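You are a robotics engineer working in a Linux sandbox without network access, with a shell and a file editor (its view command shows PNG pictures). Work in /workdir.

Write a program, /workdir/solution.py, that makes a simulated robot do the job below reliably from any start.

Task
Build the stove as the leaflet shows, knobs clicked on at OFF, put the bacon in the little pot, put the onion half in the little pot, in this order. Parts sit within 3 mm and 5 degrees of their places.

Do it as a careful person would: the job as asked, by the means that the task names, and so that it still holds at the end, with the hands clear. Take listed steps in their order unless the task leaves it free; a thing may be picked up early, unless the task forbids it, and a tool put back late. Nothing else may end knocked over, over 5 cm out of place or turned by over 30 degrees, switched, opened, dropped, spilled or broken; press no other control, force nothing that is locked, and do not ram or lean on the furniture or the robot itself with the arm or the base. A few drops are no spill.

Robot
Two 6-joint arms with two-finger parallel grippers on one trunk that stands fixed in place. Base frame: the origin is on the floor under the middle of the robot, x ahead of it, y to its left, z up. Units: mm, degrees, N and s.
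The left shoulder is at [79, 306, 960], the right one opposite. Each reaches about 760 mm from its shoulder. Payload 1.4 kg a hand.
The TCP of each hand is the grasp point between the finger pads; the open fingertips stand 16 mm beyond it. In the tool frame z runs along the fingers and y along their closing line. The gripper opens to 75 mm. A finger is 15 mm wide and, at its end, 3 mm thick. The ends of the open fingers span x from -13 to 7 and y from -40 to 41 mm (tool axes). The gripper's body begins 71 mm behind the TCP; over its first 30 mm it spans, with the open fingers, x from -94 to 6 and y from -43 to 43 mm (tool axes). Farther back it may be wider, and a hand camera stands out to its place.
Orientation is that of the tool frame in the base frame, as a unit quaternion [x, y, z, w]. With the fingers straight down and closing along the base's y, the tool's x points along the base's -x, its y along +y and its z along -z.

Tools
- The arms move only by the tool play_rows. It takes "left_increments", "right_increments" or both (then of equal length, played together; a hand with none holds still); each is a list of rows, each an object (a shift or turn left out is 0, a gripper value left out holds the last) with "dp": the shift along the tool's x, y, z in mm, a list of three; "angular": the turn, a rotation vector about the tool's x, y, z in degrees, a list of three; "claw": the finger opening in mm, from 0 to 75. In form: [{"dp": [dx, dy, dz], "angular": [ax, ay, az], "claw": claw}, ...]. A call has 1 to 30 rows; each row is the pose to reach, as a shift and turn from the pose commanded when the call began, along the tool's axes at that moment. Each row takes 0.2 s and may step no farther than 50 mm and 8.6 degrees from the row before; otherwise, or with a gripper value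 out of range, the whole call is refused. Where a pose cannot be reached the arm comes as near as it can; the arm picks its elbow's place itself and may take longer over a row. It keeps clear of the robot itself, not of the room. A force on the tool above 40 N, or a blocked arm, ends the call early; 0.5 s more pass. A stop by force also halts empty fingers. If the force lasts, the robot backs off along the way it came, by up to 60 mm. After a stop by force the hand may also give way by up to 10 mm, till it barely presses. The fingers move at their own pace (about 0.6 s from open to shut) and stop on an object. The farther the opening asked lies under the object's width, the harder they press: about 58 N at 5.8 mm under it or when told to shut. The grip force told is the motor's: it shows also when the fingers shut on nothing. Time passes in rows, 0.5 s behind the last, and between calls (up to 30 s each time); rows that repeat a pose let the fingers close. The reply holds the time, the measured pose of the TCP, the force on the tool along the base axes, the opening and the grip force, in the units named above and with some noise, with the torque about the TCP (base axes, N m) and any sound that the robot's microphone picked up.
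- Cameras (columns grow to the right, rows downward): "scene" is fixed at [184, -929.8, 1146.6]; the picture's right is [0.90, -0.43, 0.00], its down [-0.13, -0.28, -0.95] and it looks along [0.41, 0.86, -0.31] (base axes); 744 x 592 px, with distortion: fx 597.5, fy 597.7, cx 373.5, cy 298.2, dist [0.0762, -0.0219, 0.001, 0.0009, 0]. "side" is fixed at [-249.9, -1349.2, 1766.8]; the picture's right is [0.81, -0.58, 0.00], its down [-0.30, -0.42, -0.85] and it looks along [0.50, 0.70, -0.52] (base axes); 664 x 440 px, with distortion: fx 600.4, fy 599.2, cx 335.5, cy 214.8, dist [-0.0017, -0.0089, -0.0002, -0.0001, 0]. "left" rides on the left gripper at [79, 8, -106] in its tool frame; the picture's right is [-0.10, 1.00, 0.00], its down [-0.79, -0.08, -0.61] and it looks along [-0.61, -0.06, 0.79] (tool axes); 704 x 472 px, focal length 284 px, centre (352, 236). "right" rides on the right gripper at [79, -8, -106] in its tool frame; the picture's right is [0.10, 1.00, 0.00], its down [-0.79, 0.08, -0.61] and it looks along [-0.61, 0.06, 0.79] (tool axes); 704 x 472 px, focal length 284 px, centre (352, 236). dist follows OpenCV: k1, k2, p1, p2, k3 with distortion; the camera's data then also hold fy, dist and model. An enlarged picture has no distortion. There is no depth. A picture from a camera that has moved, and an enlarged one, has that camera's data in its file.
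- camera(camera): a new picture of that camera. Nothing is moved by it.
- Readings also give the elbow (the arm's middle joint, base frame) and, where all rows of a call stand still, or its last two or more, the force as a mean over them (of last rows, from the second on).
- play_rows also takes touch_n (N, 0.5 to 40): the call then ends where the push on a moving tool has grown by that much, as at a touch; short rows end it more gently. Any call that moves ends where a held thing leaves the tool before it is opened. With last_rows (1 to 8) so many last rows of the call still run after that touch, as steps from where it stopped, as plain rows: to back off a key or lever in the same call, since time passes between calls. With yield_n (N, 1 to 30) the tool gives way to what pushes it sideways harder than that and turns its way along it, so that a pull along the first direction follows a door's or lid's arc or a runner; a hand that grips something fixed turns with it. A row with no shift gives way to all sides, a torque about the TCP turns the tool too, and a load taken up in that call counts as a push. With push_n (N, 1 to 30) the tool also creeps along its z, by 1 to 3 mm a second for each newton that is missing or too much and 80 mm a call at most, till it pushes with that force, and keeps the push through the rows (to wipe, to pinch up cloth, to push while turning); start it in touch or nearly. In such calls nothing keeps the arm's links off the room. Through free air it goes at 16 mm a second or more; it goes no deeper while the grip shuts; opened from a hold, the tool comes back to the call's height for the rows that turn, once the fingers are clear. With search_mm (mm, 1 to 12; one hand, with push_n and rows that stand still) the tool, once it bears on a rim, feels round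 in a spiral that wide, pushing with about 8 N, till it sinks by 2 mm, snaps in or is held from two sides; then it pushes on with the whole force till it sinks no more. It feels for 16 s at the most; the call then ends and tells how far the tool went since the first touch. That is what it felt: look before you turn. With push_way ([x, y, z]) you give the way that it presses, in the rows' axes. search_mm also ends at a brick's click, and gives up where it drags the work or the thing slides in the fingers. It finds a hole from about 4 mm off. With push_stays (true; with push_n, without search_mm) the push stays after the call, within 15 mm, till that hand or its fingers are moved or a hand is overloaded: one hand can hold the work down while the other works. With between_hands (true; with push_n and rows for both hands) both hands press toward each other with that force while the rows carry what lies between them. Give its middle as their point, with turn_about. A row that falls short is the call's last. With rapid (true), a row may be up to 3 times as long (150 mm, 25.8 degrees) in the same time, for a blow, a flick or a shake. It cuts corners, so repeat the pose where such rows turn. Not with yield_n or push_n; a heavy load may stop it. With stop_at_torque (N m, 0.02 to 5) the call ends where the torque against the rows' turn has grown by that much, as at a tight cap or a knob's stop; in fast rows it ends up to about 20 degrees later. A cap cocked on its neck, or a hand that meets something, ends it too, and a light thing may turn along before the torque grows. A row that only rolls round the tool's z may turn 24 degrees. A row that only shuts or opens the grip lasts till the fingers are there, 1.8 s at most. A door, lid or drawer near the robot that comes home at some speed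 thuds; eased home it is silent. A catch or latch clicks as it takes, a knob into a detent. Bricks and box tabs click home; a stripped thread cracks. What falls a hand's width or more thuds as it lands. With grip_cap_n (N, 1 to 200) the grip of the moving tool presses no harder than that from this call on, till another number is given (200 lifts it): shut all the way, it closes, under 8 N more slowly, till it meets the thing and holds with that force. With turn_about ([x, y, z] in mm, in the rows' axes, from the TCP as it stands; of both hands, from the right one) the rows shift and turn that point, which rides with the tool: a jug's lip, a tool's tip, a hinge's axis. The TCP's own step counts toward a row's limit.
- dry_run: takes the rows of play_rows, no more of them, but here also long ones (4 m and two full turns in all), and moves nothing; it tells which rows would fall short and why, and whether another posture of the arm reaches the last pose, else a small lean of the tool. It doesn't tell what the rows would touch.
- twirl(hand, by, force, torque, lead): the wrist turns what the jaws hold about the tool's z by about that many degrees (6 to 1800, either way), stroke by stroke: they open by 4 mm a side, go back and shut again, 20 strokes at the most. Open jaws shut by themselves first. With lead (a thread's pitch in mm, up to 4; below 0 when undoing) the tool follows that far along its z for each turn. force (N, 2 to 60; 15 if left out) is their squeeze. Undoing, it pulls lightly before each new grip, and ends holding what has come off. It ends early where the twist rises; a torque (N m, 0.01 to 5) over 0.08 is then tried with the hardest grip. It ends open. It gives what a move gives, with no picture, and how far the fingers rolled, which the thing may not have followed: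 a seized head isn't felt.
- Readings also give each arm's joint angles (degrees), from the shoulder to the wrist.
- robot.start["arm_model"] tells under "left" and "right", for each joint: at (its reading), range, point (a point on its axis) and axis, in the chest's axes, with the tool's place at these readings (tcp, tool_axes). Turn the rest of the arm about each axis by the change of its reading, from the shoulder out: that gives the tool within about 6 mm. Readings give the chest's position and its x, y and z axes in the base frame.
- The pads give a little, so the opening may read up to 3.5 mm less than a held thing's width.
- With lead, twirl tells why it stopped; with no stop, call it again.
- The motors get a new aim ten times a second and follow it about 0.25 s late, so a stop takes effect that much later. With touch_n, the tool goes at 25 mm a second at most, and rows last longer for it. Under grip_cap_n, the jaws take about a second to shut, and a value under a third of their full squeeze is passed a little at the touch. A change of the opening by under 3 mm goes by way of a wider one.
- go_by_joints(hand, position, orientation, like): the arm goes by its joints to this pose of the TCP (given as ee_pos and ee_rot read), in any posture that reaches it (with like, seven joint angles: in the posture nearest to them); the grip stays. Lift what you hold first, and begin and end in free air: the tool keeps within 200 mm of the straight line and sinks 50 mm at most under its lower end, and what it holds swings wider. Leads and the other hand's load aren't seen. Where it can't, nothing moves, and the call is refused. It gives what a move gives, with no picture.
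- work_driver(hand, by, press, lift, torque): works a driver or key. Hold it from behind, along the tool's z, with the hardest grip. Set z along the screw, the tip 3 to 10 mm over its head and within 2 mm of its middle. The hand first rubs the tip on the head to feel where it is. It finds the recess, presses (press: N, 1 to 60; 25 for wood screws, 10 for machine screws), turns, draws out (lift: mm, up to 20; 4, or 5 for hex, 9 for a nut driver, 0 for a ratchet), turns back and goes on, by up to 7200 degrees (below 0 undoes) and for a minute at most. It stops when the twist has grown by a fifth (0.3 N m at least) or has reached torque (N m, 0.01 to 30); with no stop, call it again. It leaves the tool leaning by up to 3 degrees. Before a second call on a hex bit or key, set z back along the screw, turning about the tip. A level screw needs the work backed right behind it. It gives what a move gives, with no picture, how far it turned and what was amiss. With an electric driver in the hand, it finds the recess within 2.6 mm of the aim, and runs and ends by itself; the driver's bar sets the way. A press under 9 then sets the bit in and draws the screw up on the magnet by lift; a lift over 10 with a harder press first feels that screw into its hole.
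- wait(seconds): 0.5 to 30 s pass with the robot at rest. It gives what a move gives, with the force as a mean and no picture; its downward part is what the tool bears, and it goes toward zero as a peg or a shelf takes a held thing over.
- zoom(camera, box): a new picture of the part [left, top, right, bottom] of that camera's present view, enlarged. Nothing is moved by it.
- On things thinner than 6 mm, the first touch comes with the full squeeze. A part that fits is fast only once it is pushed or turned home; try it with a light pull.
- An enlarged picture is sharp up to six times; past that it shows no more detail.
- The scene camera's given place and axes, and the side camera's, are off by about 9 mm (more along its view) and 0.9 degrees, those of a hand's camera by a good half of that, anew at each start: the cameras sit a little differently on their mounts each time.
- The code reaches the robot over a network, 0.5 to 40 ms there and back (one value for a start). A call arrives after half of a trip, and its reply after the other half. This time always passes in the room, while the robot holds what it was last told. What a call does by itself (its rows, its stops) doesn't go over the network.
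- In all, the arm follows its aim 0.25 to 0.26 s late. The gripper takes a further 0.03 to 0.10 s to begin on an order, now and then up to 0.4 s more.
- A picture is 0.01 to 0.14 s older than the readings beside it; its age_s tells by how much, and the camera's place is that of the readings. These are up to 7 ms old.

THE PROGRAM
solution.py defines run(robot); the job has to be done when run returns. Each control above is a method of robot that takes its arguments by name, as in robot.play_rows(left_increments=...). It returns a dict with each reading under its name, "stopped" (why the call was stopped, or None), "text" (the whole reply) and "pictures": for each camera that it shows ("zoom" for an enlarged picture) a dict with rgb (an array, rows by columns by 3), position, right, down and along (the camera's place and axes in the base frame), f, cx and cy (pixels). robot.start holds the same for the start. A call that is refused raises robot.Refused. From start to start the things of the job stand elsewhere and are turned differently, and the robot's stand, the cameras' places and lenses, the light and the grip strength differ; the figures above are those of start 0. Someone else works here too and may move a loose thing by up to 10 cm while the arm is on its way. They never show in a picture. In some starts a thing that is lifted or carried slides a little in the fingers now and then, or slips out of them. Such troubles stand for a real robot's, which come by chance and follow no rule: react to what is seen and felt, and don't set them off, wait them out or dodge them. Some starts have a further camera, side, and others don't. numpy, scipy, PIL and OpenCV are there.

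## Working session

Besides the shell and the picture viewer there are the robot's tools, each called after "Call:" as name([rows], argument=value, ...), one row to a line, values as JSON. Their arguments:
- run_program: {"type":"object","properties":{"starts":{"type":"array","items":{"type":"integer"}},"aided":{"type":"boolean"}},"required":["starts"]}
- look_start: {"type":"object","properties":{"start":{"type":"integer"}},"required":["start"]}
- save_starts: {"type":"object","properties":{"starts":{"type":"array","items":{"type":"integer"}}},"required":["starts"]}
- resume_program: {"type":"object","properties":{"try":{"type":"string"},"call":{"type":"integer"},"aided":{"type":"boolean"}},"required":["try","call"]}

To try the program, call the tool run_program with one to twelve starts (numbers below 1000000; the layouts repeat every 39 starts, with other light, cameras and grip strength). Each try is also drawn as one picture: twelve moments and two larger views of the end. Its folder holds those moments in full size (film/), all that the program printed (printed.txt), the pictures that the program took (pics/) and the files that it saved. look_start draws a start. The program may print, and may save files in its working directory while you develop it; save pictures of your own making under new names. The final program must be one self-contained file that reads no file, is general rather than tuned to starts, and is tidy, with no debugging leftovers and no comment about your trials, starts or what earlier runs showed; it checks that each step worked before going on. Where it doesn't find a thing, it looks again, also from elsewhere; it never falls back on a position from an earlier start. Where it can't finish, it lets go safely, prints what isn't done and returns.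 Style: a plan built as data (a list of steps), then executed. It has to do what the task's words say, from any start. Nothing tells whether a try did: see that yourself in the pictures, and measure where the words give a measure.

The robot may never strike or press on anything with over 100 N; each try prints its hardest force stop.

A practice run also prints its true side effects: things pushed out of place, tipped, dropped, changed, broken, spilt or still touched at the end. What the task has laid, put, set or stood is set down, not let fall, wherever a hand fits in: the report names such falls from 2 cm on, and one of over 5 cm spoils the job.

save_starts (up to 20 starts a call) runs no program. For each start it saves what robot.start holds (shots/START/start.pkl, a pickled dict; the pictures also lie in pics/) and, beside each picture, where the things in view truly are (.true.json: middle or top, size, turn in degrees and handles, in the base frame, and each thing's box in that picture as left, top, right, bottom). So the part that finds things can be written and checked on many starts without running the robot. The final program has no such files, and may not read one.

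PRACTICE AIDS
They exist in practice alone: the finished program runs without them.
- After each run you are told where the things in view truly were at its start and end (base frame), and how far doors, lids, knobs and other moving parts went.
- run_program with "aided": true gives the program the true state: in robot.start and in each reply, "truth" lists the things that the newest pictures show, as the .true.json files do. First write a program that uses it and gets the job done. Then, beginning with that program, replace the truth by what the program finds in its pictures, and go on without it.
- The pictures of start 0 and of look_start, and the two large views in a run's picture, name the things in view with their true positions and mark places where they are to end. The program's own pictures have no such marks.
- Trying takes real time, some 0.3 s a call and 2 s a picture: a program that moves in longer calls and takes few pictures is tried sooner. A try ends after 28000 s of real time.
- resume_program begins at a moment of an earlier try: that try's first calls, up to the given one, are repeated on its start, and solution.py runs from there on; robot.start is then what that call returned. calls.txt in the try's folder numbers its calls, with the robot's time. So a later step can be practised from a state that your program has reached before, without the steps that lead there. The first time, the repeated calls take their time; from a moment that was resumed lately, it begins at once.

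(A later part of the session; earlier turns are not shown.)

```bash
cd /workdir && cat src/30_vision_core.py src/35_colours.py src/55_scene.py
```

```text
# ---------------------------------------------------------------- fitting shapes to pictures

class View:
    """A picture with its camera. frame is the camera's pose: x right, y down, z along the view."""

    def __init__(self, picture, frame=None, blind=None):
        self.rgb = np.ascontiguousarray(picture["rgb"])
        self.f, self.centre = picture["f"], np.array([picture["cx"], picture["cy"]])
        if picture.get("dist") is not None:
            lens = np.array([[self.f, 0, picture["cx"]], [0, picture.get("fy", self.f), picture["cy"]], [0, 0, 1]])
            ideal = np.array([[self.f, 0, picture["cx"]], [0, self.f, picture["cy"]], [0, 0, 1]])
            self.rgb = cv2.undistort(self.rgb, lens, np.asarray(picture["dist"], float), None, ideal)
        self.frame = camera_frame(picture) if frame is None else frame
        self.size = np.array(self.rgb.shape[1::-1])
        self.blind = np.zeros(self.rgb.shape[:2], np.uint8) if blind is None else blind
        self.tones = np.log(self.rgb.astype(np.float32) + DARKNESS) @ TONE_AXES
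        self.blurred, self.colours = {}, None

    def pixels(self, points):
        """Pixels of points that are given in the camera's own axes."""
        return points[..., :2] / np.maximum(points[..., 2:], 1.0) * self.f + self.centre - HALF_PIXEL

    def project(self, points):
        return self.pixels(carry(inverse(self.frame), points))

    def rays(self, pixels):
        flat = (np.asarray(pixels, float) - self.centre + HALF_PIXEL) / self.f
        return np.concatenate([flat, np.ones_like(flat[..., :1])], -1) @ self.frame[:3, :3].T

    def on_level(self, pixels, height):
        rays = self.rays(pixels)
        return self.frame[:3, 3] + rays * (height - self.frame[2, 3]) / np.minimum(rays[..., 2:], -1e-3)

    def shows(self, pixels, margin=2):
        inside = ((pixels >= margin) & (pixels <= self.size - 1 - margin)).all(-1)
        whole = np.clip(np.round(pixels), 0, self.size - 1).astype(int)
        return inside & (self.blind[whole[..., 1], whole[..., 0]] == 0)

    def smooth(self, sigma):
        sigma = round(2 * sigma) / 2
        if sigma not in self.blurred:
            self.blurred[sigma] = cv2.GaussianBlur(self.rgb.astype(np.float32) + DARKNESS, (0, 0), max(sigma, 0.5))
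        return self.blurred[sigma]

    def contour(self, bodies, others=()):
        """The visible edges of bodies, a list of (shape, pose), in the base frame."""
        eye, rows = self.frame[:3, 3], []
        for i, (shape, frame) in enumerate(bodies):
            part = shape.contour(carry(inverse(frame), eye))
            part[:, :9] = (part[:, :9].reshape(-1, 3) @ frame[:3, :3].T).reshape(-1, 9)
            part[:, :3] += frame[:3, 3]
            local = carry(inverse(self.frame), part[:, :3])
            part = part[(local[:, 2] > 20) & self.shows(self.pixels(local))]
            for other, place in [*bodies[:i], *bodies[i + 1:], *others]:
                back = inverse(place)
                part = part[~other.hides(carry(back, part[:, :3]), carry(back, eye))]
            rows.append(part)
        return np.vstack(rows)

    def edge_geometry(self, rows):
        """For contour rows: pixels, unit normals there, and pixels along the normal for each mm of shift."""
        local = carry(inverse(self.frame), rows[:, :3])
        sheet = np.cross(local, rows[:, 3:6] @ self.frame[:3, :3])
        sheet /= np.maximum(np.linalg.norm(sheet[:, :2], axis=1, keepdims=True), 1e-9)
        rate = (sheet * self.f / local[:, 2:]) @ self.frame[:3, :3].T
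        flip = np.where((rate * rows[:, 6:9]).sum(1, keepdims=True) < 0, -1.0, 1.0)
        return self.pixels(local), sheet[:, :2] * flip, rate * flip

    def edge_strength(self, pixels, normals, step, count):
        """How much the picture changes across the normals, at count steps to either side."""
        line = pixels[:, None] + normals[:, None] * step * np.arange(-count - 1, count + 2)[:, None]
        aside = normals[:, None, ::-1] * [1, -1] * step * 1.5
        image = self.smooth(0.7 * step)
        samples = [cv2.remap(image, (line + k * aside).astype(np.float32), None, cv2.INTER_LINEAR,
                             borderMode=cv2.BORDER_REPLICATE) for k in (-1, 0, 1)]
        mean = sum(samples) / 3
        level = 0.75 * maximum_filter(mean, (1, 9, 1))[:, 1:-1]
        across = np.linalg.norm((mean[:, 2:] - mean[:, :-2]) / level @ TONE_AXES, axis=2)
        along = np.linalg.norm((samples[2] - samples[0])[:, 1:-1] / level @ TONE_AXES, axis=2) / 1.5
        return np.maximum(across - along, 0) * self.shows(line[:, 1:-1], 1)

    def edge_peaks(self, pixels, normals, step, count):
        """Offsets (px) of the edges near each sample, and how far each is to be believed (0 to 1)."""
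        g = self.edge_strength(pixels, normals, step, count + 2)
        left, mid, right = g[:, 1:-3], g[:, 2:-2], g[:, 3:-1]
        peak = (mid > left) & (mid >= right) & (left > 0) & (right > 0)
        fine = np.clip(0.5 * (left - right) / np.minimum(left - 2 * mid + right, -1e-6), -0.5, 0.5)
        sharp = np.maximum(mid - 0.6 * np.minimum(g[:, :-4], g[:, 4:]), 0)
        belief = peak * sharp ** 2 / (sharp ** 2 + FAINT_EDGE ** 2) * (0.6 + 0.4 * np.minimum(sharp / 0.4, 1))
        return (np.arange(-count, count + 1) + fine) * step, belief


TONE_AXES = np.array([[0.58, 1.2, 0.7], [0.58, 0.0, -1.4], [0.58, -1.2, 0.7]], np.float32)
DARKNESS, FAINT_EDGE = 14, 0.045
HALF_PIXEL = 0.5


def camera_frame(picture):
    axes = np.array([picture["right"], picture["down"], picture["along"]]).T
    return pose(Rotation.from_matrix(axes).as_matrix(), picture["position"])


def spread(mm, degrees):
    """Covariance of a step from its standard deviations (numbers, or one for each axis)."""
    return np.diag(np.r_[np.broadcast_to(mm, 3), np.broadcast_to(degrees, 3)] ** 2.0)


Fit = namedtuple("Fit", "frame score count covariance")


def refine(views, bodies, frame, prior, others=(), reach=3.0, start=None):
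    """Move a group of bodies, given as (shape, pose in the group), from frame onto the edges in the views.

    prior is the covariance of the step from frame; reach (mm) is how far off the edges may lie.
    """
    current = frame if start is None else start
    stiffness = np.linalg.inv(prior)
    widths = [reach * 0.5 ** k for k in range(8) if reach * 0.5 ** k > 0.3] + [0.25]
    for width in widths:
        placed = [(shape, current @ inner) for shape, inner in bodies]
        found = []
        for view in views:
            rows = view.contour(placed, others)
            if len(rows) < 8:
                continue
            pixels, normals, rate = view.edge_geometry(rows)
            scale = np.median(np.linalg.norm(rate, axis=1))
            sigma = max(width * scale, 0.7)
            step = max(1.0, min(sigma / 2, 0.5 * scale))
            offsets, belief = view.edge_peaks(pixels, normals, step, int(3 * sigma / step) + 2)
            jacobian = np.c_[rate, np.radians(np.cross(rows[:, :3] - current[:3, 3], rate))]
            found.append((jacobian / sigma, offsets / sigma, belief, rows[:, 9]))
        if not found:
            return Fit(frame, 0.0, 0, prior)
        gone, step = difference(current, frame), np.zeros(6)
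        for _ in range(6):
            normal, pull, matched = stiffness.copy(), -stiffness @ gone, 0.0
            for jacobian, offsets, belief, weights in found:
                near = belief * np.exp(-0.5 * (offsets - (jacobian @ step)[:, None]) ** 2)
                total = near.sum(1)
                trust = weights * total / (total + 0.25) * SAMPLE_WORTH
                normal += (jacobian.T * trust) @ jacobian
                pull += jacobian.T @ (trust * (near * offsets).sum(1) / (total + 1e-9))
                matched += weights @ near.max(1)
            step = np.linalg.solve(normal, pull)
        current = nudged(current, step)
    count = sum(weights.sum() for *_, weights in found)
    return Fit(current, matched / count, count, np.linalg.inv(normal))


SAMPLE_WORTH = 0.5


def slide(view, bodies, frames, reach, others=(), grain=1.0, keep=3):
    """Try each of the frames at all shifts across the view within reach (mm); give the best as (score, frame)."""
    middle = carry(inverse(view.frame), frames[0][:3, 3])
    scale = view.f / max(middle[2], 40.0)
    cell = max(1.0, grain * scale)
    size = np.round(view.size / cell).astype(int)
    small = cv2.GaussianBlur(cv2.resize(view.tones, tuple(size), interpolation=cv2.INTER_AREA), (0, 0), 0.6)
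    gx, gy = (cv2.Sobel(small, cv2.CV_32F, *d, scale=0.25) for d in ((1, 0), (0, 1)))
    xx, yy, xy = (gx * gx).sum(2), (gy * gy).sum(2), (gx * gy).sum(2)
    seen = cv2.resize((view.blind == 0).astype(np.float32), tuple(size), interpolation=cv2.INTER_AREA) > 0.99
    field = np.dstack([xx - yy, 2 * xy]) * (seen / (xx + yy + 0.15 ** 2))[..., None]
    far = int(reach * scale / cell) + 1
    field = cv2.copyMakeBorder(field.astype(np.float32), far, far, far, far, cv2.BORDER_CONSTANT)
    windows = np.lib.stride_tricks.sliding_window_view(field, (2 * far + 1, 2 * far + 1), (0, 1))
    grid = np.mgrid[-far:far + 1, -far:far + 1]
    penalty = 0.06 * (grid ** 2).sum(0) / far ** 2
    results = []
    for frame in frames:
        rows = view.contour([(shape, frame @ inner) for shape, inner in bodies], others)
        if len(rows) < 8:
            continue
        pixels, normals, _ = view.edge_geometry(rows)
        col, row = np.clip((pixels + 0.5) * size / view.size, 0, size - 1).astype(int).T
        wanted = np.c_[normals[:, 0] ** 2 - normals[:, 1] ** 2, 2 * normals[:, 0] * normals[:, 1]] * rows[:, 9:]
        scores = np.tensordot(wanted.astype(np.float32), windows[row, col], 2) / (rows[:, 9].sum() + 10) - penalty
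        tops = np.argwhere(scores >= cv2.dilate(scores, np.ones((5, 5))))
        for top in sorted(tops, key=lambda t: -scores[tuple(t)])[:keep]:
            local = carry(inverse(view.frame), frame[:3, 3])
            moved = local + np.r_[(top[::-1] - far) * cell * local[2] / view.f, 0]
            results.append((scores[tuple(top)], pose(frame[:3, :3], carry(view.frame, moved))))
    return sorted(results, key=lambda result: -result[0])[:keep]


# ---------------------------------------------------------------- telling things by their colours

# Tones (brightness, warmth, pinkness) less those of the wood round about, with their spreads.
COLOURS = {
    "board": ((0.1, -0.02, -0.014), (0.35, 0.11, 0.018)),
    "table": ((-0.1, 0.02, 0.014), (0.35, 0.11, 0.018)),
    "black": ((-1.25, -0.45, 0.065), (0.4, 0.12, 0.03)),
    "grey": ((-0.1, -0.4, 0.045), (0.35, 0.1, 0.03)),
    "white": ((0.8, -0.42, 0.04), (0.3, 0.1, 0.035)),
    "cream": ((0.2, -0.2, -0.03), (0.4, 0.08, 0.025)),
    "brass": ((-0.45, 0.52, -0.22), (0.45, 0.2, 0.07)),
    "red": ((-0.6, 0.2, 0.25), (0.45, 0.2, 0.09)),
    "brown": ((-1.0, -0.2, 0.125), (0.35, 0.11, 0.03)),
}
PLAIN_WOOD, WOOD_SPREAD = np.float32([8.5, 0.5, -0.09]), np.float32([0.7, 0.085, 0.035])


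def colour_maps(view):
    """For each colour, how surely each pixel has it, whatever the light and the camera's cast."""
    if view.colours is None:
        tones = cv2.GaussianBlur(view.tones, (0, 0), 1)
        small, wood = tones[::8, ::8], PLAIN_WOOD.copy()
        wood[1] = np.clip(np.percentile(small[..., 1], 88), 0.35, 0.75)
        for _ in range(3):
            share = np.exp(-0.5 * (((small - wood) / WOOD_SPREAD) ** 2).sum(2, keepdims=True)) + 1e-9
            wood = (small * share).sum((0, 1)) / share.sum()
        near = cv2.GaussianBlur(np.dstack([small * share, share]), (0, 0), view.f / 45) + 0.02 * np.r_[wood, 1]
        tones = tones - cv2.resize((near[..., :3] / near[..., 3:]).astype(np.float32), tuple(view.size))
        odds = {name: (1 + (((tones - np.float32(mean)) / np.float32(width)) ** 2).sum(2) / 8) ** -6
                for name, (mean, width) in COLOURS.items()}
        total = sum(odds.values()) + 0.002
        view.colours = {name: value / total for name, value in odds.items()}
    return view.colours


def colour_match(views, probes, origins, yaws):
    """How well the views bear out a thing, from 0 to 1, by yaw and by the rows and columns of its origins.

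    probes lists (points, colours); colours that begin with "not" are to be absent.
    """
    match = np.ones((len(yaws), *origins.shape[:2]))
    for points, colours in probes:
        sums = np.zeros((*match.shape, 2))
        for view in views:
            free = np.float32(view.blind == 0)
            share = sum(colour_maps(view)[name] for name in colours.split() if name != "not")
            image = np.dstack([free * (1 - share if colours.startswith("not") else share), free])
            local = carry(inverse(view.frame), origins).astype(np.float32)[:, :, None]
            nearness = np.minimum((300 / np.linalg.norm(local, axis=3)) ** 3, 1.5)
            for total, yaw in zip(sums, yaws):
                pixels = view.pixels(local + np.float32(points @ rot_z(yaw).T @ view.frame[:3, :3]))
                samples = cv2.remap(image, np.float32(pixels).reshape(len(origins), -1, 2), None, cv2.INTER_NEAREST)
                total += samples.reshape(pixels.shape).mean(2) * nearness
        match *= (sums[..., 0] + 0.003) / (sums[..., 1] + 0.03)
    return match


def floor_grid(low, high, step):
    """Points of a grid between two corners, as rows by columns by (x, y)."""
    return np.dstack(np.meshgrid(*[np.arange(a, b, step) for a, b in zip(low, high)], indexing="ij"))


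def likely_places(views, probes, origins, yaws, keep):
    """The best few (match, pose) for a thing, from a grid of origins (rows by columns by 3) and some turns."""
    matches = colour_match(views, probes, origins, yaws)
    tops = np.argwhere(matches >= maximum_filter(matches, (3, 7, 7), mode=("wrap", "nearest", "nearest")))
    tops = tops[np.argsort(-matches[tuple(tops.T)])[:keep]]
    return [(matches[k, i, j], pose(rot_z(yaws[k]), origins[i, j])) for k, i, j in tops]


# ---------------------------------------------------------------- what stands where

ROBOT_BLOCKS = [Block(shift(30), 862, (125, 430), 10)] + [
    Block(pose(None, shoulder(side)), 100, radius=60) for side in SIDES.values()]
WORKTOP = 740.0
FAR = (3000.0, 3000.0)


class Thing:
    """A part: loose, with its pose in the base frame, or built in, with its pose on the stove."""

    def __init__(self, kind, frame):
        self.kind, self.frame = kind, frame


def beside(block, points):
    """How far points lie outside a block's outline, and how high above its top."""
    local = carry(inverse(block.frame), points)
    outside = np.abs(local[..., :2]) - block.half
    distance = np.linalg.norm(np.maximum(outside, 0), axis=-1) + np.minimum(outside.max(-1), 0) - block.radius
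    return np.abs(distance) - block.wall if block.wall else distance, local[..., 2] - block.top


def placed(blocks, frame):
    return [block._replace(frame=frame @ block.frame) for block in blocks]


def gaps(blocks, tools, points, enough=30.0):
    """The gap between each block and points (with their padding) that ride with each of the tool poses."""
    world = points[:, :3] @ tools[:, :3, :3].transpose(0, 2, 1) + tools[:, None, :3, 3]
    result = np.full((len(blocks), len(tools)), enough)
    x, y, z = world.transpose(2, 0, 1).astype(np.float32)
    margin = (points[:, 3] + enough).astype(np.float32)
    for row, block in zip(result, blocks):
        (a, b, c), (cx, cy, cz) = block.frame[:3, 2].tolist(), block.frame[:3, 3].tolist()
        size = math.hypot(*block.half) + block.radius + block.wall + margin + 40 * math.hypot(a, b)
        near = ((np.abs(x - cx) < size) & (np.abs(y - cy) < size)
                & (a * x + b * y + c * z < a * cx + b * cy + c * cz + block.top + margin))
        which, point = np.nonzero(near)
        np.minimum.at(row, which, np.maximum(*beside(block, world[which, point])) - points[point, 3])
    return result


class Scene:
    """All that the robot knows of the table."""

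    def __init__(self, calibration):
        self.calibration, self.boards, self.loose, self.built = calibration, [], [], []

    @property
    def stove(self):
        return self.calibration.stove

    @property
    def table(self):
        return self.stove[2, 3] - STOVE_HEIGHT

    def things(self, without=None):
        """Kind and pose in the base frame of each part."""
        return ([(thing.kind, thing.frame) for thing in self.loose if thing is not without]
                + [(thing.kind, self.stove @ thing.frame) for thing in self.built if thing is not without])

    def bodies(self, without=None):
        return [(kind.shape, frame) for kind, frame in self.things(without)]

    def extent(self):
        """Two corners of the part of the table that the stove and the boards take up."""
        corners = np.vstack([carry(self.stove, rectangle(*STOVE_HALF, 0))]
                            + [carry(board, rectangle(*BOARD_HALF, 0)) for board in self.boards])
        return corners.min(0)[:2], corners.max(0)[:2]

    def blocks(self, without=None):
        """All obstacles. The hand stays in front of the leaflet and the clutter, and near the boards."""
        low, high = self.extent()
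        blocks = ROBOT_BLOCKS + placed(STOVE_BLOCKS, self.stove) + [
            Block(HOME, self.table, FAR),
            Block(pose(rot_y(-63), (high[0] + 25, 0, self.table)), 0, FAR),
            Block(pose(rot_x(90), (0, high[1] + 170, 0)), 0, FAR),
            Block(pose(rot_x(-90), (0, low[1] - 300, 0)), 0, FAR)]
        for board in self.boards:
            blocks += placed(BOARD_BLOCKS, board)
        for kind, frame in self.things(without):
            blocks += placed(kind.blocks, frame)
        return blocks

    def ledges(self):
        return [block for board in self.boards for block in placed(BOARD_BLOCKS[:1], board)] + placed(
            STOVE_BLOCKS[:1], self.stove)

    def grounded(self, places):
        """Points on the surface at these places (x, y)."""
        points = np.concatenate([places, np.full_like(places[..., :1], self.table)], -1)
        for ledge in self.ledges():
            points[..., 2] = np.where(beside(ledge, points)[0] < 0, ledge.frame[2, 3] + ledge.top, points[..., 2])
        return points

    def rests(self, kind, place, yaw):
        """The poses in which a part may lie about there: flat, or leaning on a board's edge."""
        round_about = self.grounded(place[:2] + circle(10, 0)[:, :2])
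        frames = [pose(rot_z(yaw), (*place[:2], level)) for level in np.unique(round_about[:, 2])]
        for ledge in self.ledges()[:-1]:
            distance, *steps = beside(ledge, np.r_[place[:2], 0] + np.eye(4, 3, -1)[:3])[0]
            if -8 < distance < kind.radius + 3:
                lean = math.asin(BOARD_HEIGHT / (kind.radius + max(distance, 2)))
                axis = np.cross(UP, unit(np.r_[np.array(steps) - distance, 0]))
                frames.append(pose(turn(axis * math.degrees(lean)) @ rot_z(yaw),
                                   (*place[:2], self.table + kind.radius * math.sin(lean))))
        return frames

    def free_spots(self, thing):
        """Flat places between and on the boards where a part can be set down for a while."""
        low, high = self.extent()
        radius = thing.kind.radius
        spots = self.grounded(floor_grid(low + [radius - 35, radius], high - radius, 30).reshape(-1, 2))
        rim = self.grounded(spots[:, None, :2] + circle(radius + 6, 0)[:, :2])
        free = (np.ptp(rim[..., 2], axis=1) < 1) & (spots[:, 2] < self.table + 2 * BOARD_HEIGHT)
        for block in self.blocks(thing):
            distance, height = beside(block, spots)
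            free &= (distance > radius + (14 if thing.kind is not POT else 26)) | (height > -1) | (
                (height > -BOARD_HEIGHT - 1) & (distance > radius + 6))
        return spots[free]
```

```bash
cd /workdir && cat src/60_seeing.py src/70_planning.py src/90_run.py dev/debug.py dev/load.py tools/build.py
```

```text
# ---------------------------------------------------------------- finding things in pictures

GOOD_FIT = 0.45


def best_fit(fits):
    return max(fits, key=lambda fit: fit.score, default=Fit(HOME, 0.0, 0, None))


def find_stove(view, others=()):
    """The best fit of the stove anywhere within reach."""
    places = floor_grid((250, -500), (800, 700), 16)
    origins = np.dstack([places, np.full(places.shape[:2], WORKTOP + STOVE_HEIGHT)])
    fits, bodies = [], [(STOVE, HOME)]
    for _, frame in likely_places([view], STOVE_COLOURS, origins, range(0, 180, 12), 3):
        turned = [frame @ pose(rot_z(yaw + half)) for yaw in (-12, -6, 0, 6, 12) for half in (0, 180)]
        fits += [refine([view], bodies, start, spread(15, 4), others, reach=8)
                 for _, start in slide(view, bodies, turned, 50, others, grain=3, keep=3)]
    return best_fit(fit for fit in fits if fit.count > 100)


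def fit_stove(scene, view, others=()):
    """The stove near where it is expected in the view."""
    doubt, bodies = np.sqrt(np.diag(scene.calibration.doubt(view))), [(STOVE, HOME)]
    prior = spread(np.minimum(3 * doubt[:3] + 1, 20), np.minimum(3 * doubt[3:] + 0.4, 5))
    others = [*scene.bodies(), *others]
    starts = slide(view, bodies, [scene.stove], min(45, 4 * doubt[:3].max() + 6), others, grain=2, keep=2)
    fits = [refine([view], bodies, scene.stove, prior, others, 6 if doubt[:3].max() > 3 else 3, start)
            for _, start in starts]
    return best_fit(fit for fit in fits if fit.count > 40)


def find_board(scene, views, side):
    """The best fit of a board on that side of the stove."""
    middle = scene.stove[:2, 3] + [0, side * 390]
    places = floor_grid(middle - 200, middle + 200, 6)
    origins = np.dstack([places, np.full(places.shape[:2], scene.table)])
    prior, others = spread((15, 15, 0.5), (0.1, 0.1, 3)), [(STOVE, scene.stove)]
    return best_fit(refine(views, [(BOARD, HOME)], frame, prior, others, reach=8)
                    for _, frame in likely_places(views, BOARD_COLOURS, origins, (-6, 0, 6), 6))


def fit_part(scene, views, kind, frames, reach, others, keep=4):
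    """The best fit of a part that rests as one of the frames does, within reach (mm) of there."""
    view, bodies, fits = views[0], [(kind.shape, HOME)], []
    eye = view.frame[:3, 3]
    for _, start in slide(view, bodies, frames, reach, others, grain=1.5, keep=keep):
        height = min(frames, key=lambda frame: np.abs(frame - start)[:3, :3].sum())[2, 3]
        place = eye + (start[:3, 3] - eye) * (height - eye[2]) / (start[2, 3] - eye[2])
        for rest in scene.rests(kind, place, yaw_of(start)):
            if abs(lean_of(rest) - lean_of(start)) < 16:
                place = eye + (start[:3, 3] - eye) * (rest[2, 3] - eye[2]) / (start[2, 3] - eye[2])
                lean, slack = (6.0, 3.0) if lean_of(rest) > 1 else (0.6, 1.0)
                prior = spread((6, 6, slack), (lean, lean, 12 if kind.period else lean))
                fit = refine(views, bodies, pose(rest[:3, :3], place), prior, others, reach=2.5)
                fits.append(fit._replace(score=fit.score - 0.002 * lean))
    return best_fit(fits)


def fit_any_turn(scene, views, kind, place, reach, others):
    """The best fit of a part near a place, however it is turned."""
    yaws = range(0, kind.period, 15 if kind.radius < 40 else 8) or [0]
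    frames = [rest for yaw in yaws for rest in scene.rests(kind, place, yaw)]
    fit = fit_part(scene, views, kind, frames, reach, others, keep=4 if kind.period else 2)
    if kind.period and fit.score > 0.2:
        frames = [fit.frame @ pose(rot_z(yaw)) for yaw in yaws]
        fit = best_fit([fit, fit_part(scene, views, kind, frames, 2, others)])
    return fit


def clearest_views(views, kind, place, others):
    """The few views that show most of a part at that place, the best first."""
    def worth(view):
        return len(view.contour([(kind.shape, pose(None, place))], others)) / length(view.frame[:3, 3] - place)

    ranked = sorted(((worth(view), view) for view in views), key=lambda pair: -pair[0])
    return [view for value, view in ranked[:3] if value > 0.4 * ranked[0][0]]


def find_parts(scene, views, kinds, count):
    """Add up to count more parts of these kinds to the scene, where no known thing is; give the new ones."""
    low, high = scene.extent()
    origins = scene.grounded(floor_grid(low - [110, 230], high + [0, 170], 5))
    found, things = [], []
    for match, frame in likely_places(views, kinds[0].colours, origins, [0], 14):
        place = frame[:3, 3]
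        if len(found) > count + 1 or match < 0.1 or overlaps(scene.things(), kinds[0], frame):
            continue
        others = [(STOVE, scene.stove)] + [body for body in scene.bodies() if length(body[1][:3, 3] - place) < 220]
        clear = clearest_views(views, kinds[0], place, others)
        for kind in kinds if clear else ():
            fit = fit_any_turn(scene, clear, kind, place, 14, others)
            found.append((fit.score + 0.2 * match, fit.score, Thing(kind, fit.frame)))
            debug_note("candidate", kind.name, place, match, fit.score, fit.frame[:3, 3], lean_of(fit.frame), yaw_of(fit.frame))  #DBG
    for _, score, thing in sorted(found, key=lambda entry: -entry[0]):
        if len(things) < count and score > 0.36 and not overlaps(scene.things(), thing.kind, thing.frame):
            things.append(thing)
            scene.loose.append(thing)
    return things


def overlaps(things, kind, frame):
    return any(length((place[:3, 3] - frame[:3, 3])[:2]) < 0.75 * (other.radius + kind.radius) for other, place in things)


# ---------------------------------------------------------------- choosing holds and routes

HOVER, FINGER_GAP, RELAY_COST = 50.0, 4.0, 9.0

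# One carry. hold is the tool's pose on the part, landing the part's pose on the stove when it is set down.
Leg = namedtuple("Leg", "cost arm hold width landing final")


def crowding(blocks, tools, width):
    """The cost of each tool pose from how near the hand comes to obstacles."""
    free = gaps(blocks, tools, hand_points(width), enough=10.0)
    return (1.5 * np.maximum(3 - free, 0) ** 2 + (10 - free) / 10).sum(0)


def opening(blocks, tool, width):
    """How far to open the fingers round a part, so that they have room on both their sides."""
    least = crowding(blocks, tool[None], width + 2 * FINGER_GAP)
    for gap in (10.0, 8.0, 6.0, 5.0):
        if crowding(blocks, tool[None], width + 3 * gap) < least + 1:
            return min(width + 2 * gap, OPEN)
    return width + 2 * FINGER_GAP


def posture_costs(arm, tools):
    """The cost of each tool pose from how awkward it is for the arm; endless if out of reach."""
    joints, raised = arm.joints_for(tools), arm.joints_for(shift(z=0.6 * HOVER) @ tools)
    elbow, sway, roll = (joints[..., k] - arm.offsets[k] for k in (2, 4, 5))
    costs = (np.maximum(62 - elbow, elbow - 130).clip(0) / 14) ** 2 + ((sway - 90) / 30) ** 2 + (roll / 70) ** 2
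    return np.where((arm.spare(joints) > 4) & (arm.spare(raised) > 1), costs, np.inf)


def hold_costs(arms, kind, frame, turns, blocks):
    """The cost of each hold on a part that stands at frame and is turned, by turn, arm, azimuth and variant."""
    tools, allowed = frame @ kind.holds.poses, np.isfinite(kind.holds.costs)
    wanted = np.any([np.roll(allowed, angle // AZIMUTHS.step, 0) for angle in turns], 0)
    costs = np.full((len(arms), *wanted.shape), np.inf)
    costs[:, wanted] = [posture_costs(arm, tools[wanted]) for arm in arms]
    for width in np.unique(kind.holds.widths) if blocks else ():
        chosen = (costs.min(0) < 25) & (kind.holds.widths == width)
        costs[:, chosen] += crowding(blocks, tools[chosen], width + 2 * FINGER_GAP)
        costs[:, ~chosen & (kind.holds.widths == width)] = np.inf
    return np.array([np.roll(costs, -angle // AZIMUTHS.step, 1) for angle in turns])


def plan_leg(scene, arms, thing, goals):
    """The next carry on a part's cheapest way to one of its goals, each (pose on the stove, turns, cost).

    Where no hand can take it there in one hold, it is first set down where it can be taken anew.
    """
    kind, blocks = thing.kind, scene.blocks(thing)
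    take = hold_costs(arms, kind, thing.frame, [0], blocks)[0] + kind.holds.costs
    take += [np.abs(arm.joints_for(thing.frame @ kind.holds.poses) - arm.joints).sum(-1).clip(0, 60) / 40 for arm in arms]

    def cheapest(costs, seat, turns, final):
        which, arm, azimuth, variant = np.unravel_index(np.argmin(costs), costs.shape)
        return Leg(costs.min(), arms[arm], kind.holds.poses[azimuth, variant], kind.holds.widths[variant],
                   seat @ pose(rot_z(turns[which])), final)

    legs, finish = [], np.full_like(take, np.inf)
    for seat, turns, extra in sorted(goals, key=lambda goal: goal[2]):
        if extra < finish.min() + 4:
            put = 2 * hold_costs(arms, kind, scene.stove @ seat, turns, blocks) + extra
            legs.append(cheapest(take + put, seat, turns, True))
            finish = np.minimum(finish, put.min(0) + kind.holds.costs)

    def relay(spot, obstacles):
        turns = range(0, kind.period or 360, 10)
        there = hold_costs(arms, kind, shift(*spot), turns, obstacles)
        rest = (there + finish).min((1, 2, 3), keepdims=True) + RELAY_COST
        return cheapest(take + there + rest, inverse(scene.stove) @ shift(*spot), turns, False)

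    if min(leg.cost for leg in legs) > take.min() + finish.min() + RELAY_COST:
        bounds = sorted(((relay(spot, []).cost, *spot) for spot in scene.free_spots(thing)))
        for bound, *spot in bounds[:25]:
            if bound + 2 < min(leg.cost for leg in legs):
                legs.append(relay(spot, blocks))
    return min(legs, key=lambda leg: leg.cost)


def goals_in_pot(scene, kind):
    """Places in the pot for a piece of food, with room left for another; lower and farther ones cost less."""
    pot = next(thing.frame for thing in scene.built if thing.kind is POT)
    inside = [thing for thing in scene.built if thing.kind.squeeze == GENTLE]
    outward = inverse(scene.stove)[:2, 0]
    goals = []
    for place in np.vstack([circle(POT_FLOOR_RADIUS - kind.radius - 4, 0), circle(20, 0)[:12 * bool(inside)]]):
        middle = pot[:3, 3] + place + POT_FLOOR * UP
        touch = max([thing.kind.radius + kind.radius + 1 - length((thing.frame[:3, 3] - middle)[:2]) for thing in inside]
                    + [0])
        far = 0 if inside else 1 - place[:2] @ outward / length(place)
        goals += [(shift(*middle + drop * UP), ALL_ROUND, far + touch ** 2 + drop / 2) for drop in (0, 7, 14, 24, 34)]
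    return goals


# ---------------------------------------------------------------- the plan

# seat is the part's pose on the stove (None: in the pot); entry is how high above it the part meets its guide.
Step = namedtuple("Step", "words name seat entry")

PLAN = [
    Step("click the left knob on at OFF", KNOB.name, shift(*STEMS[0], 3.0), 13.0),
    Step("click the right knob on at OFF", KNOB.name, shift(*STEMS[1], 3.0), 13.0),
    Step("put an alloy base on the left tube", BASE.name, shift(*BURNERS[0], 4.9), 14.3),
    Step("put an alloy base on the right tube", BASE.name, shift(*BURNERS[1], 4.9), 14.3),
    Step("put a brass ring on the left base", RING.name, shift(*BURNERS[0], 15.9), 7.0),
    Step("put a brass ring on the right base", RING.name, shift(*BURNERS[1], 15.9), 7.0),
    Step("put a black cover on the left ring", COVER.name, shift(*BURNERS[0], 23.4), 4.5),
    Step("put a black cover on the right ring", COVER.name, shift(*BURNERS[1], 23.4), 4.5),
    Step("put a pan support round the left burner", SUPPORT.name, shift(*BURNERS[0], 0.0), 4.9),
    Step("put a pan support round the right burner", SUPPORT.name, shift(*BURNERS[1], 0.0), 4.9),
    Step("put the little pot on the right support", POT.name, shift(*BURNERS[1], 49.4), 0.0),
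    Step("put the bacon in the little pot", BACON.name, None, 0.0),
    Step("put the onion half in the little pot", ONION.name, None, 0.0),
]


def run(robot):
    robot = debug_start(robot)  #DBG
    builder, done = Builder(robot), 0
    try:
        builder.survey()
        while done < len(PLAN) and builder.carry_out(PLAN[done]):
            done += 1
        builder.use(None)
    except (Trouble, robot.Refused) as trouble:
        print(trouble)
    finally: debug_save(robot, state=builder.calibration.state)  #DBG
    for step in PLAN[done:]:
        print("not done:", step.words)
import pickle,time
np.set_printoptions(precision=2,suppress=True,linewidth=200)
DBG=dict(follow=[],looks=[],notes=[])
def debug_follow(arm,motors,ways,path):
    DBG['follow'].append(dict(h=arm.hand,want=motors,ways=ways,got=arm.motors.copy(),order=arm.order.copy(),path=np.array(path),load=arm.load,clock=arm.reply['clock'],force=arm.reply[arm.hand+'_wrist_force']))
def debug_look(arm,view,picture):
    view.index=len(DBG['looks'])
    DBG['looks'].append(dict(h=arm.hand,pic={k:(v if k!='rgb' else cv2.imencode('.png',v)[1]) for k,v in picture.items()},angles=view.angles,frame=view.frame.copy(),width=arm.width,mount=arm.mount,tool=arm.tool))
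def debug_save(robot,**more):
    pickle.dump(dict({k:v for k,v in DBG.items() if k!='file'},start=robot.start,**more),open('log.pkl','wb'))
def debug_note(*what):
    def fmt(x):
        if isinstance(x,(float,np.floating)): return '%.2f'%x
        if isinstance(x,(list,tuple)): return '('+' '.join(fmt(y) for y in x)+')'
        return str(x)
    line=' '.join(fmt(x) for x in what); DBG['notes'].append(line)
    if DBG.get('echo'): print(line)
    if DBG.get('file'): DBG['file'].write(line+'\n'); DBG['file'].flush()
def debug_play(arm,reply):
    extra=[l for l in reply['text'].splitlines() if not l.startswith(('clock','left_','right_','chest ','left joints','right joints'))]
    if reply['stopped'] or extra: debug_note('   REPLY',reply['stopped'],extra,[k for k in reply if not k.startswith(('clock','left','right','chest ','text','stopped','pictures','truth'))])
def debug_start(robot):
    DBG['file']=open('dbg.txt','w'); DBG['t0']=time.time(); DBG['fits']=[]; return Spy(robot)
def debug_fit(what,view,kind,fit,expected,others,axes=None):
    d=difference(fit.frame,expected)
    if axes is not None: d=np.kron(np.eye(2),axes[:3,:3]).T@d
    debug_note('  ',what,'#%d'%view.index,kind.name,fit.score,int(fit.count),d,'lean',lean_of(fit.frame),'z',fit.frame[2,3])
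    if 'fits' in DBG: DBG['fits'].append(dict(what=what,i=view.index,kind=KINDS_BY_NAME(kind),frame=fit.frame,expected=expected,view=view.frame.copy(),score=fit.score,others=[(SHAPE_INDEX(s),f) for s,f in others]))
ALLK=[KNOB,BASE,RING,COVER,SUPPORT,POT,ONION,BACON,BACON_ON_SIDE,BACON_ON_END]
def KINDS_BY_NAME(kind): return [k is kind for k in ALLK].index(True)
def SHAPE_INDEX(shape): return ([k.shape is shape for k in ALLK]+[shape is STOVE,True]).index(True)
class Spy:
    def __init__(s,robot): s.r=robot; s.start=robot.start; s.Refused=robot.Refused; DBG['calls']=[]
    def __getattr__(s,name):
        def call(**kw):
            rep=getattr(s.r,name)(**kw); DBG['calls'].append((name,kw,{k:v for k,v in rep.items() if k!='pictures'})); return rep
        return call
import glob,sys,pickle,time
sys.path[:0]=['/workdir/tools','/workdir/dev']
for _f in sorted(glob.glob('/workdir/src/*.py')):
    exec(compile(open(_f).read(),_f,'exec'))
np.set_printoptions(precision=2,suppress=True,linewidth=200)
from mont import mont
def draw(view,bodies,others=(),img=None,col=(0,255,0),k=1,r=1):
    im=cv2.resize(view.rgb[...,::-1],None,fx=k,fy=k,interpolation=cv2.INTER_CUBIC) if img is None else img
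    rows=view.contour(bodies,others)
    for p in view.project(rows[:,:3]): cv2.circle(im,tuple(np.round(((p+.5)*k-.5)*16).astype(int)),int(16*r),col,-1,cv2.LINE_AA,4)
    return im
def crop(view,im,frame,rad,k=1,out=460):
    c=carry(inverse(view.frame),frame[:3,3]); p=view.pixels(c)*k; s=rad*view.f/c[2]*k
    M=np.array([[out/2/s,0,out/2-p[0]*out/2/s],[0,out/2/s,out/2-p[1]*out/2/s]])
    return cv2.warpAffine(im,M,(out,out),flags=cv2.INTER_AREA if s>out/2 else cv2.INTER_CUBIC)
exec(open('/workdir/dev/debug.py').read())
def getlog(run):
    L=pickle.load(open(glob.glob(f'/workdir/runs/{run}/log.pkl')[0],'rb'))
    return L
def logview(L,i):
    l=L['looks'][i]; p=dict(l['pic'],rgb=cv2.imdecode(l['pic']['rgb'],1)); v=View(p,l['frame']); v.blind=gripper_mask(v,l['frame']@inverse(l['mount']),l['width']); v.angles=l['angles']; v.index=i; v.l=l; return v
class FakeRobot:
    def __init__(s,start): s.start=start
NAMES={'alloy ring base':BASE,'bacon':BACON,'black flame cover':COVER,'brass flame ring':RING,'little pot':POT,'onion half':ONION,'pan support':SUPPORT,'stove knob':KNOB}
def truth(s):
    from lay import things
    return things(s%39)
def survey_views(s,calibrated=True):
    L=getlog(f'009_start{s}'); cal=Calibration(); arms={h:Arm(FakeRobot(L['start']),h,cal) for h in SIDES}
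    if calibrated:
        cal.state=L['state'].copy(); cal.covariance=L['cov'].copy(); cal.errors(1)[3]=0; cal.errors(-1)[3]=0
    V=[]
    for i,l in enumerate(L['looks']):
        v=logview(L,i); v.arm=arms[l['h']]; v.arm.place(v); V.append(v)
    return cal,arms,V
import glob,sys
final='final' in sys.argv
extra=[a for a in sys.argv[1:] if a.endswith('.py')]
text=''.join(open(f).read() for f in sorted(glob.glob('/workdir/src/*.py')))
if final: text=''.join(l for l in text.splitlines(True) if not l.rstrip().endswith('#DBG')).rstrip()+'\n'
else: text+='\n\n'+open('/workdir/dev/debug.py').read()+''.join('\n\n'+open(f).read() for f in extra)
open('/workdir/solution.py','w').write(text); compile(text,'solution.py','exec'); print(len(text.splitlines()),'lines')
```

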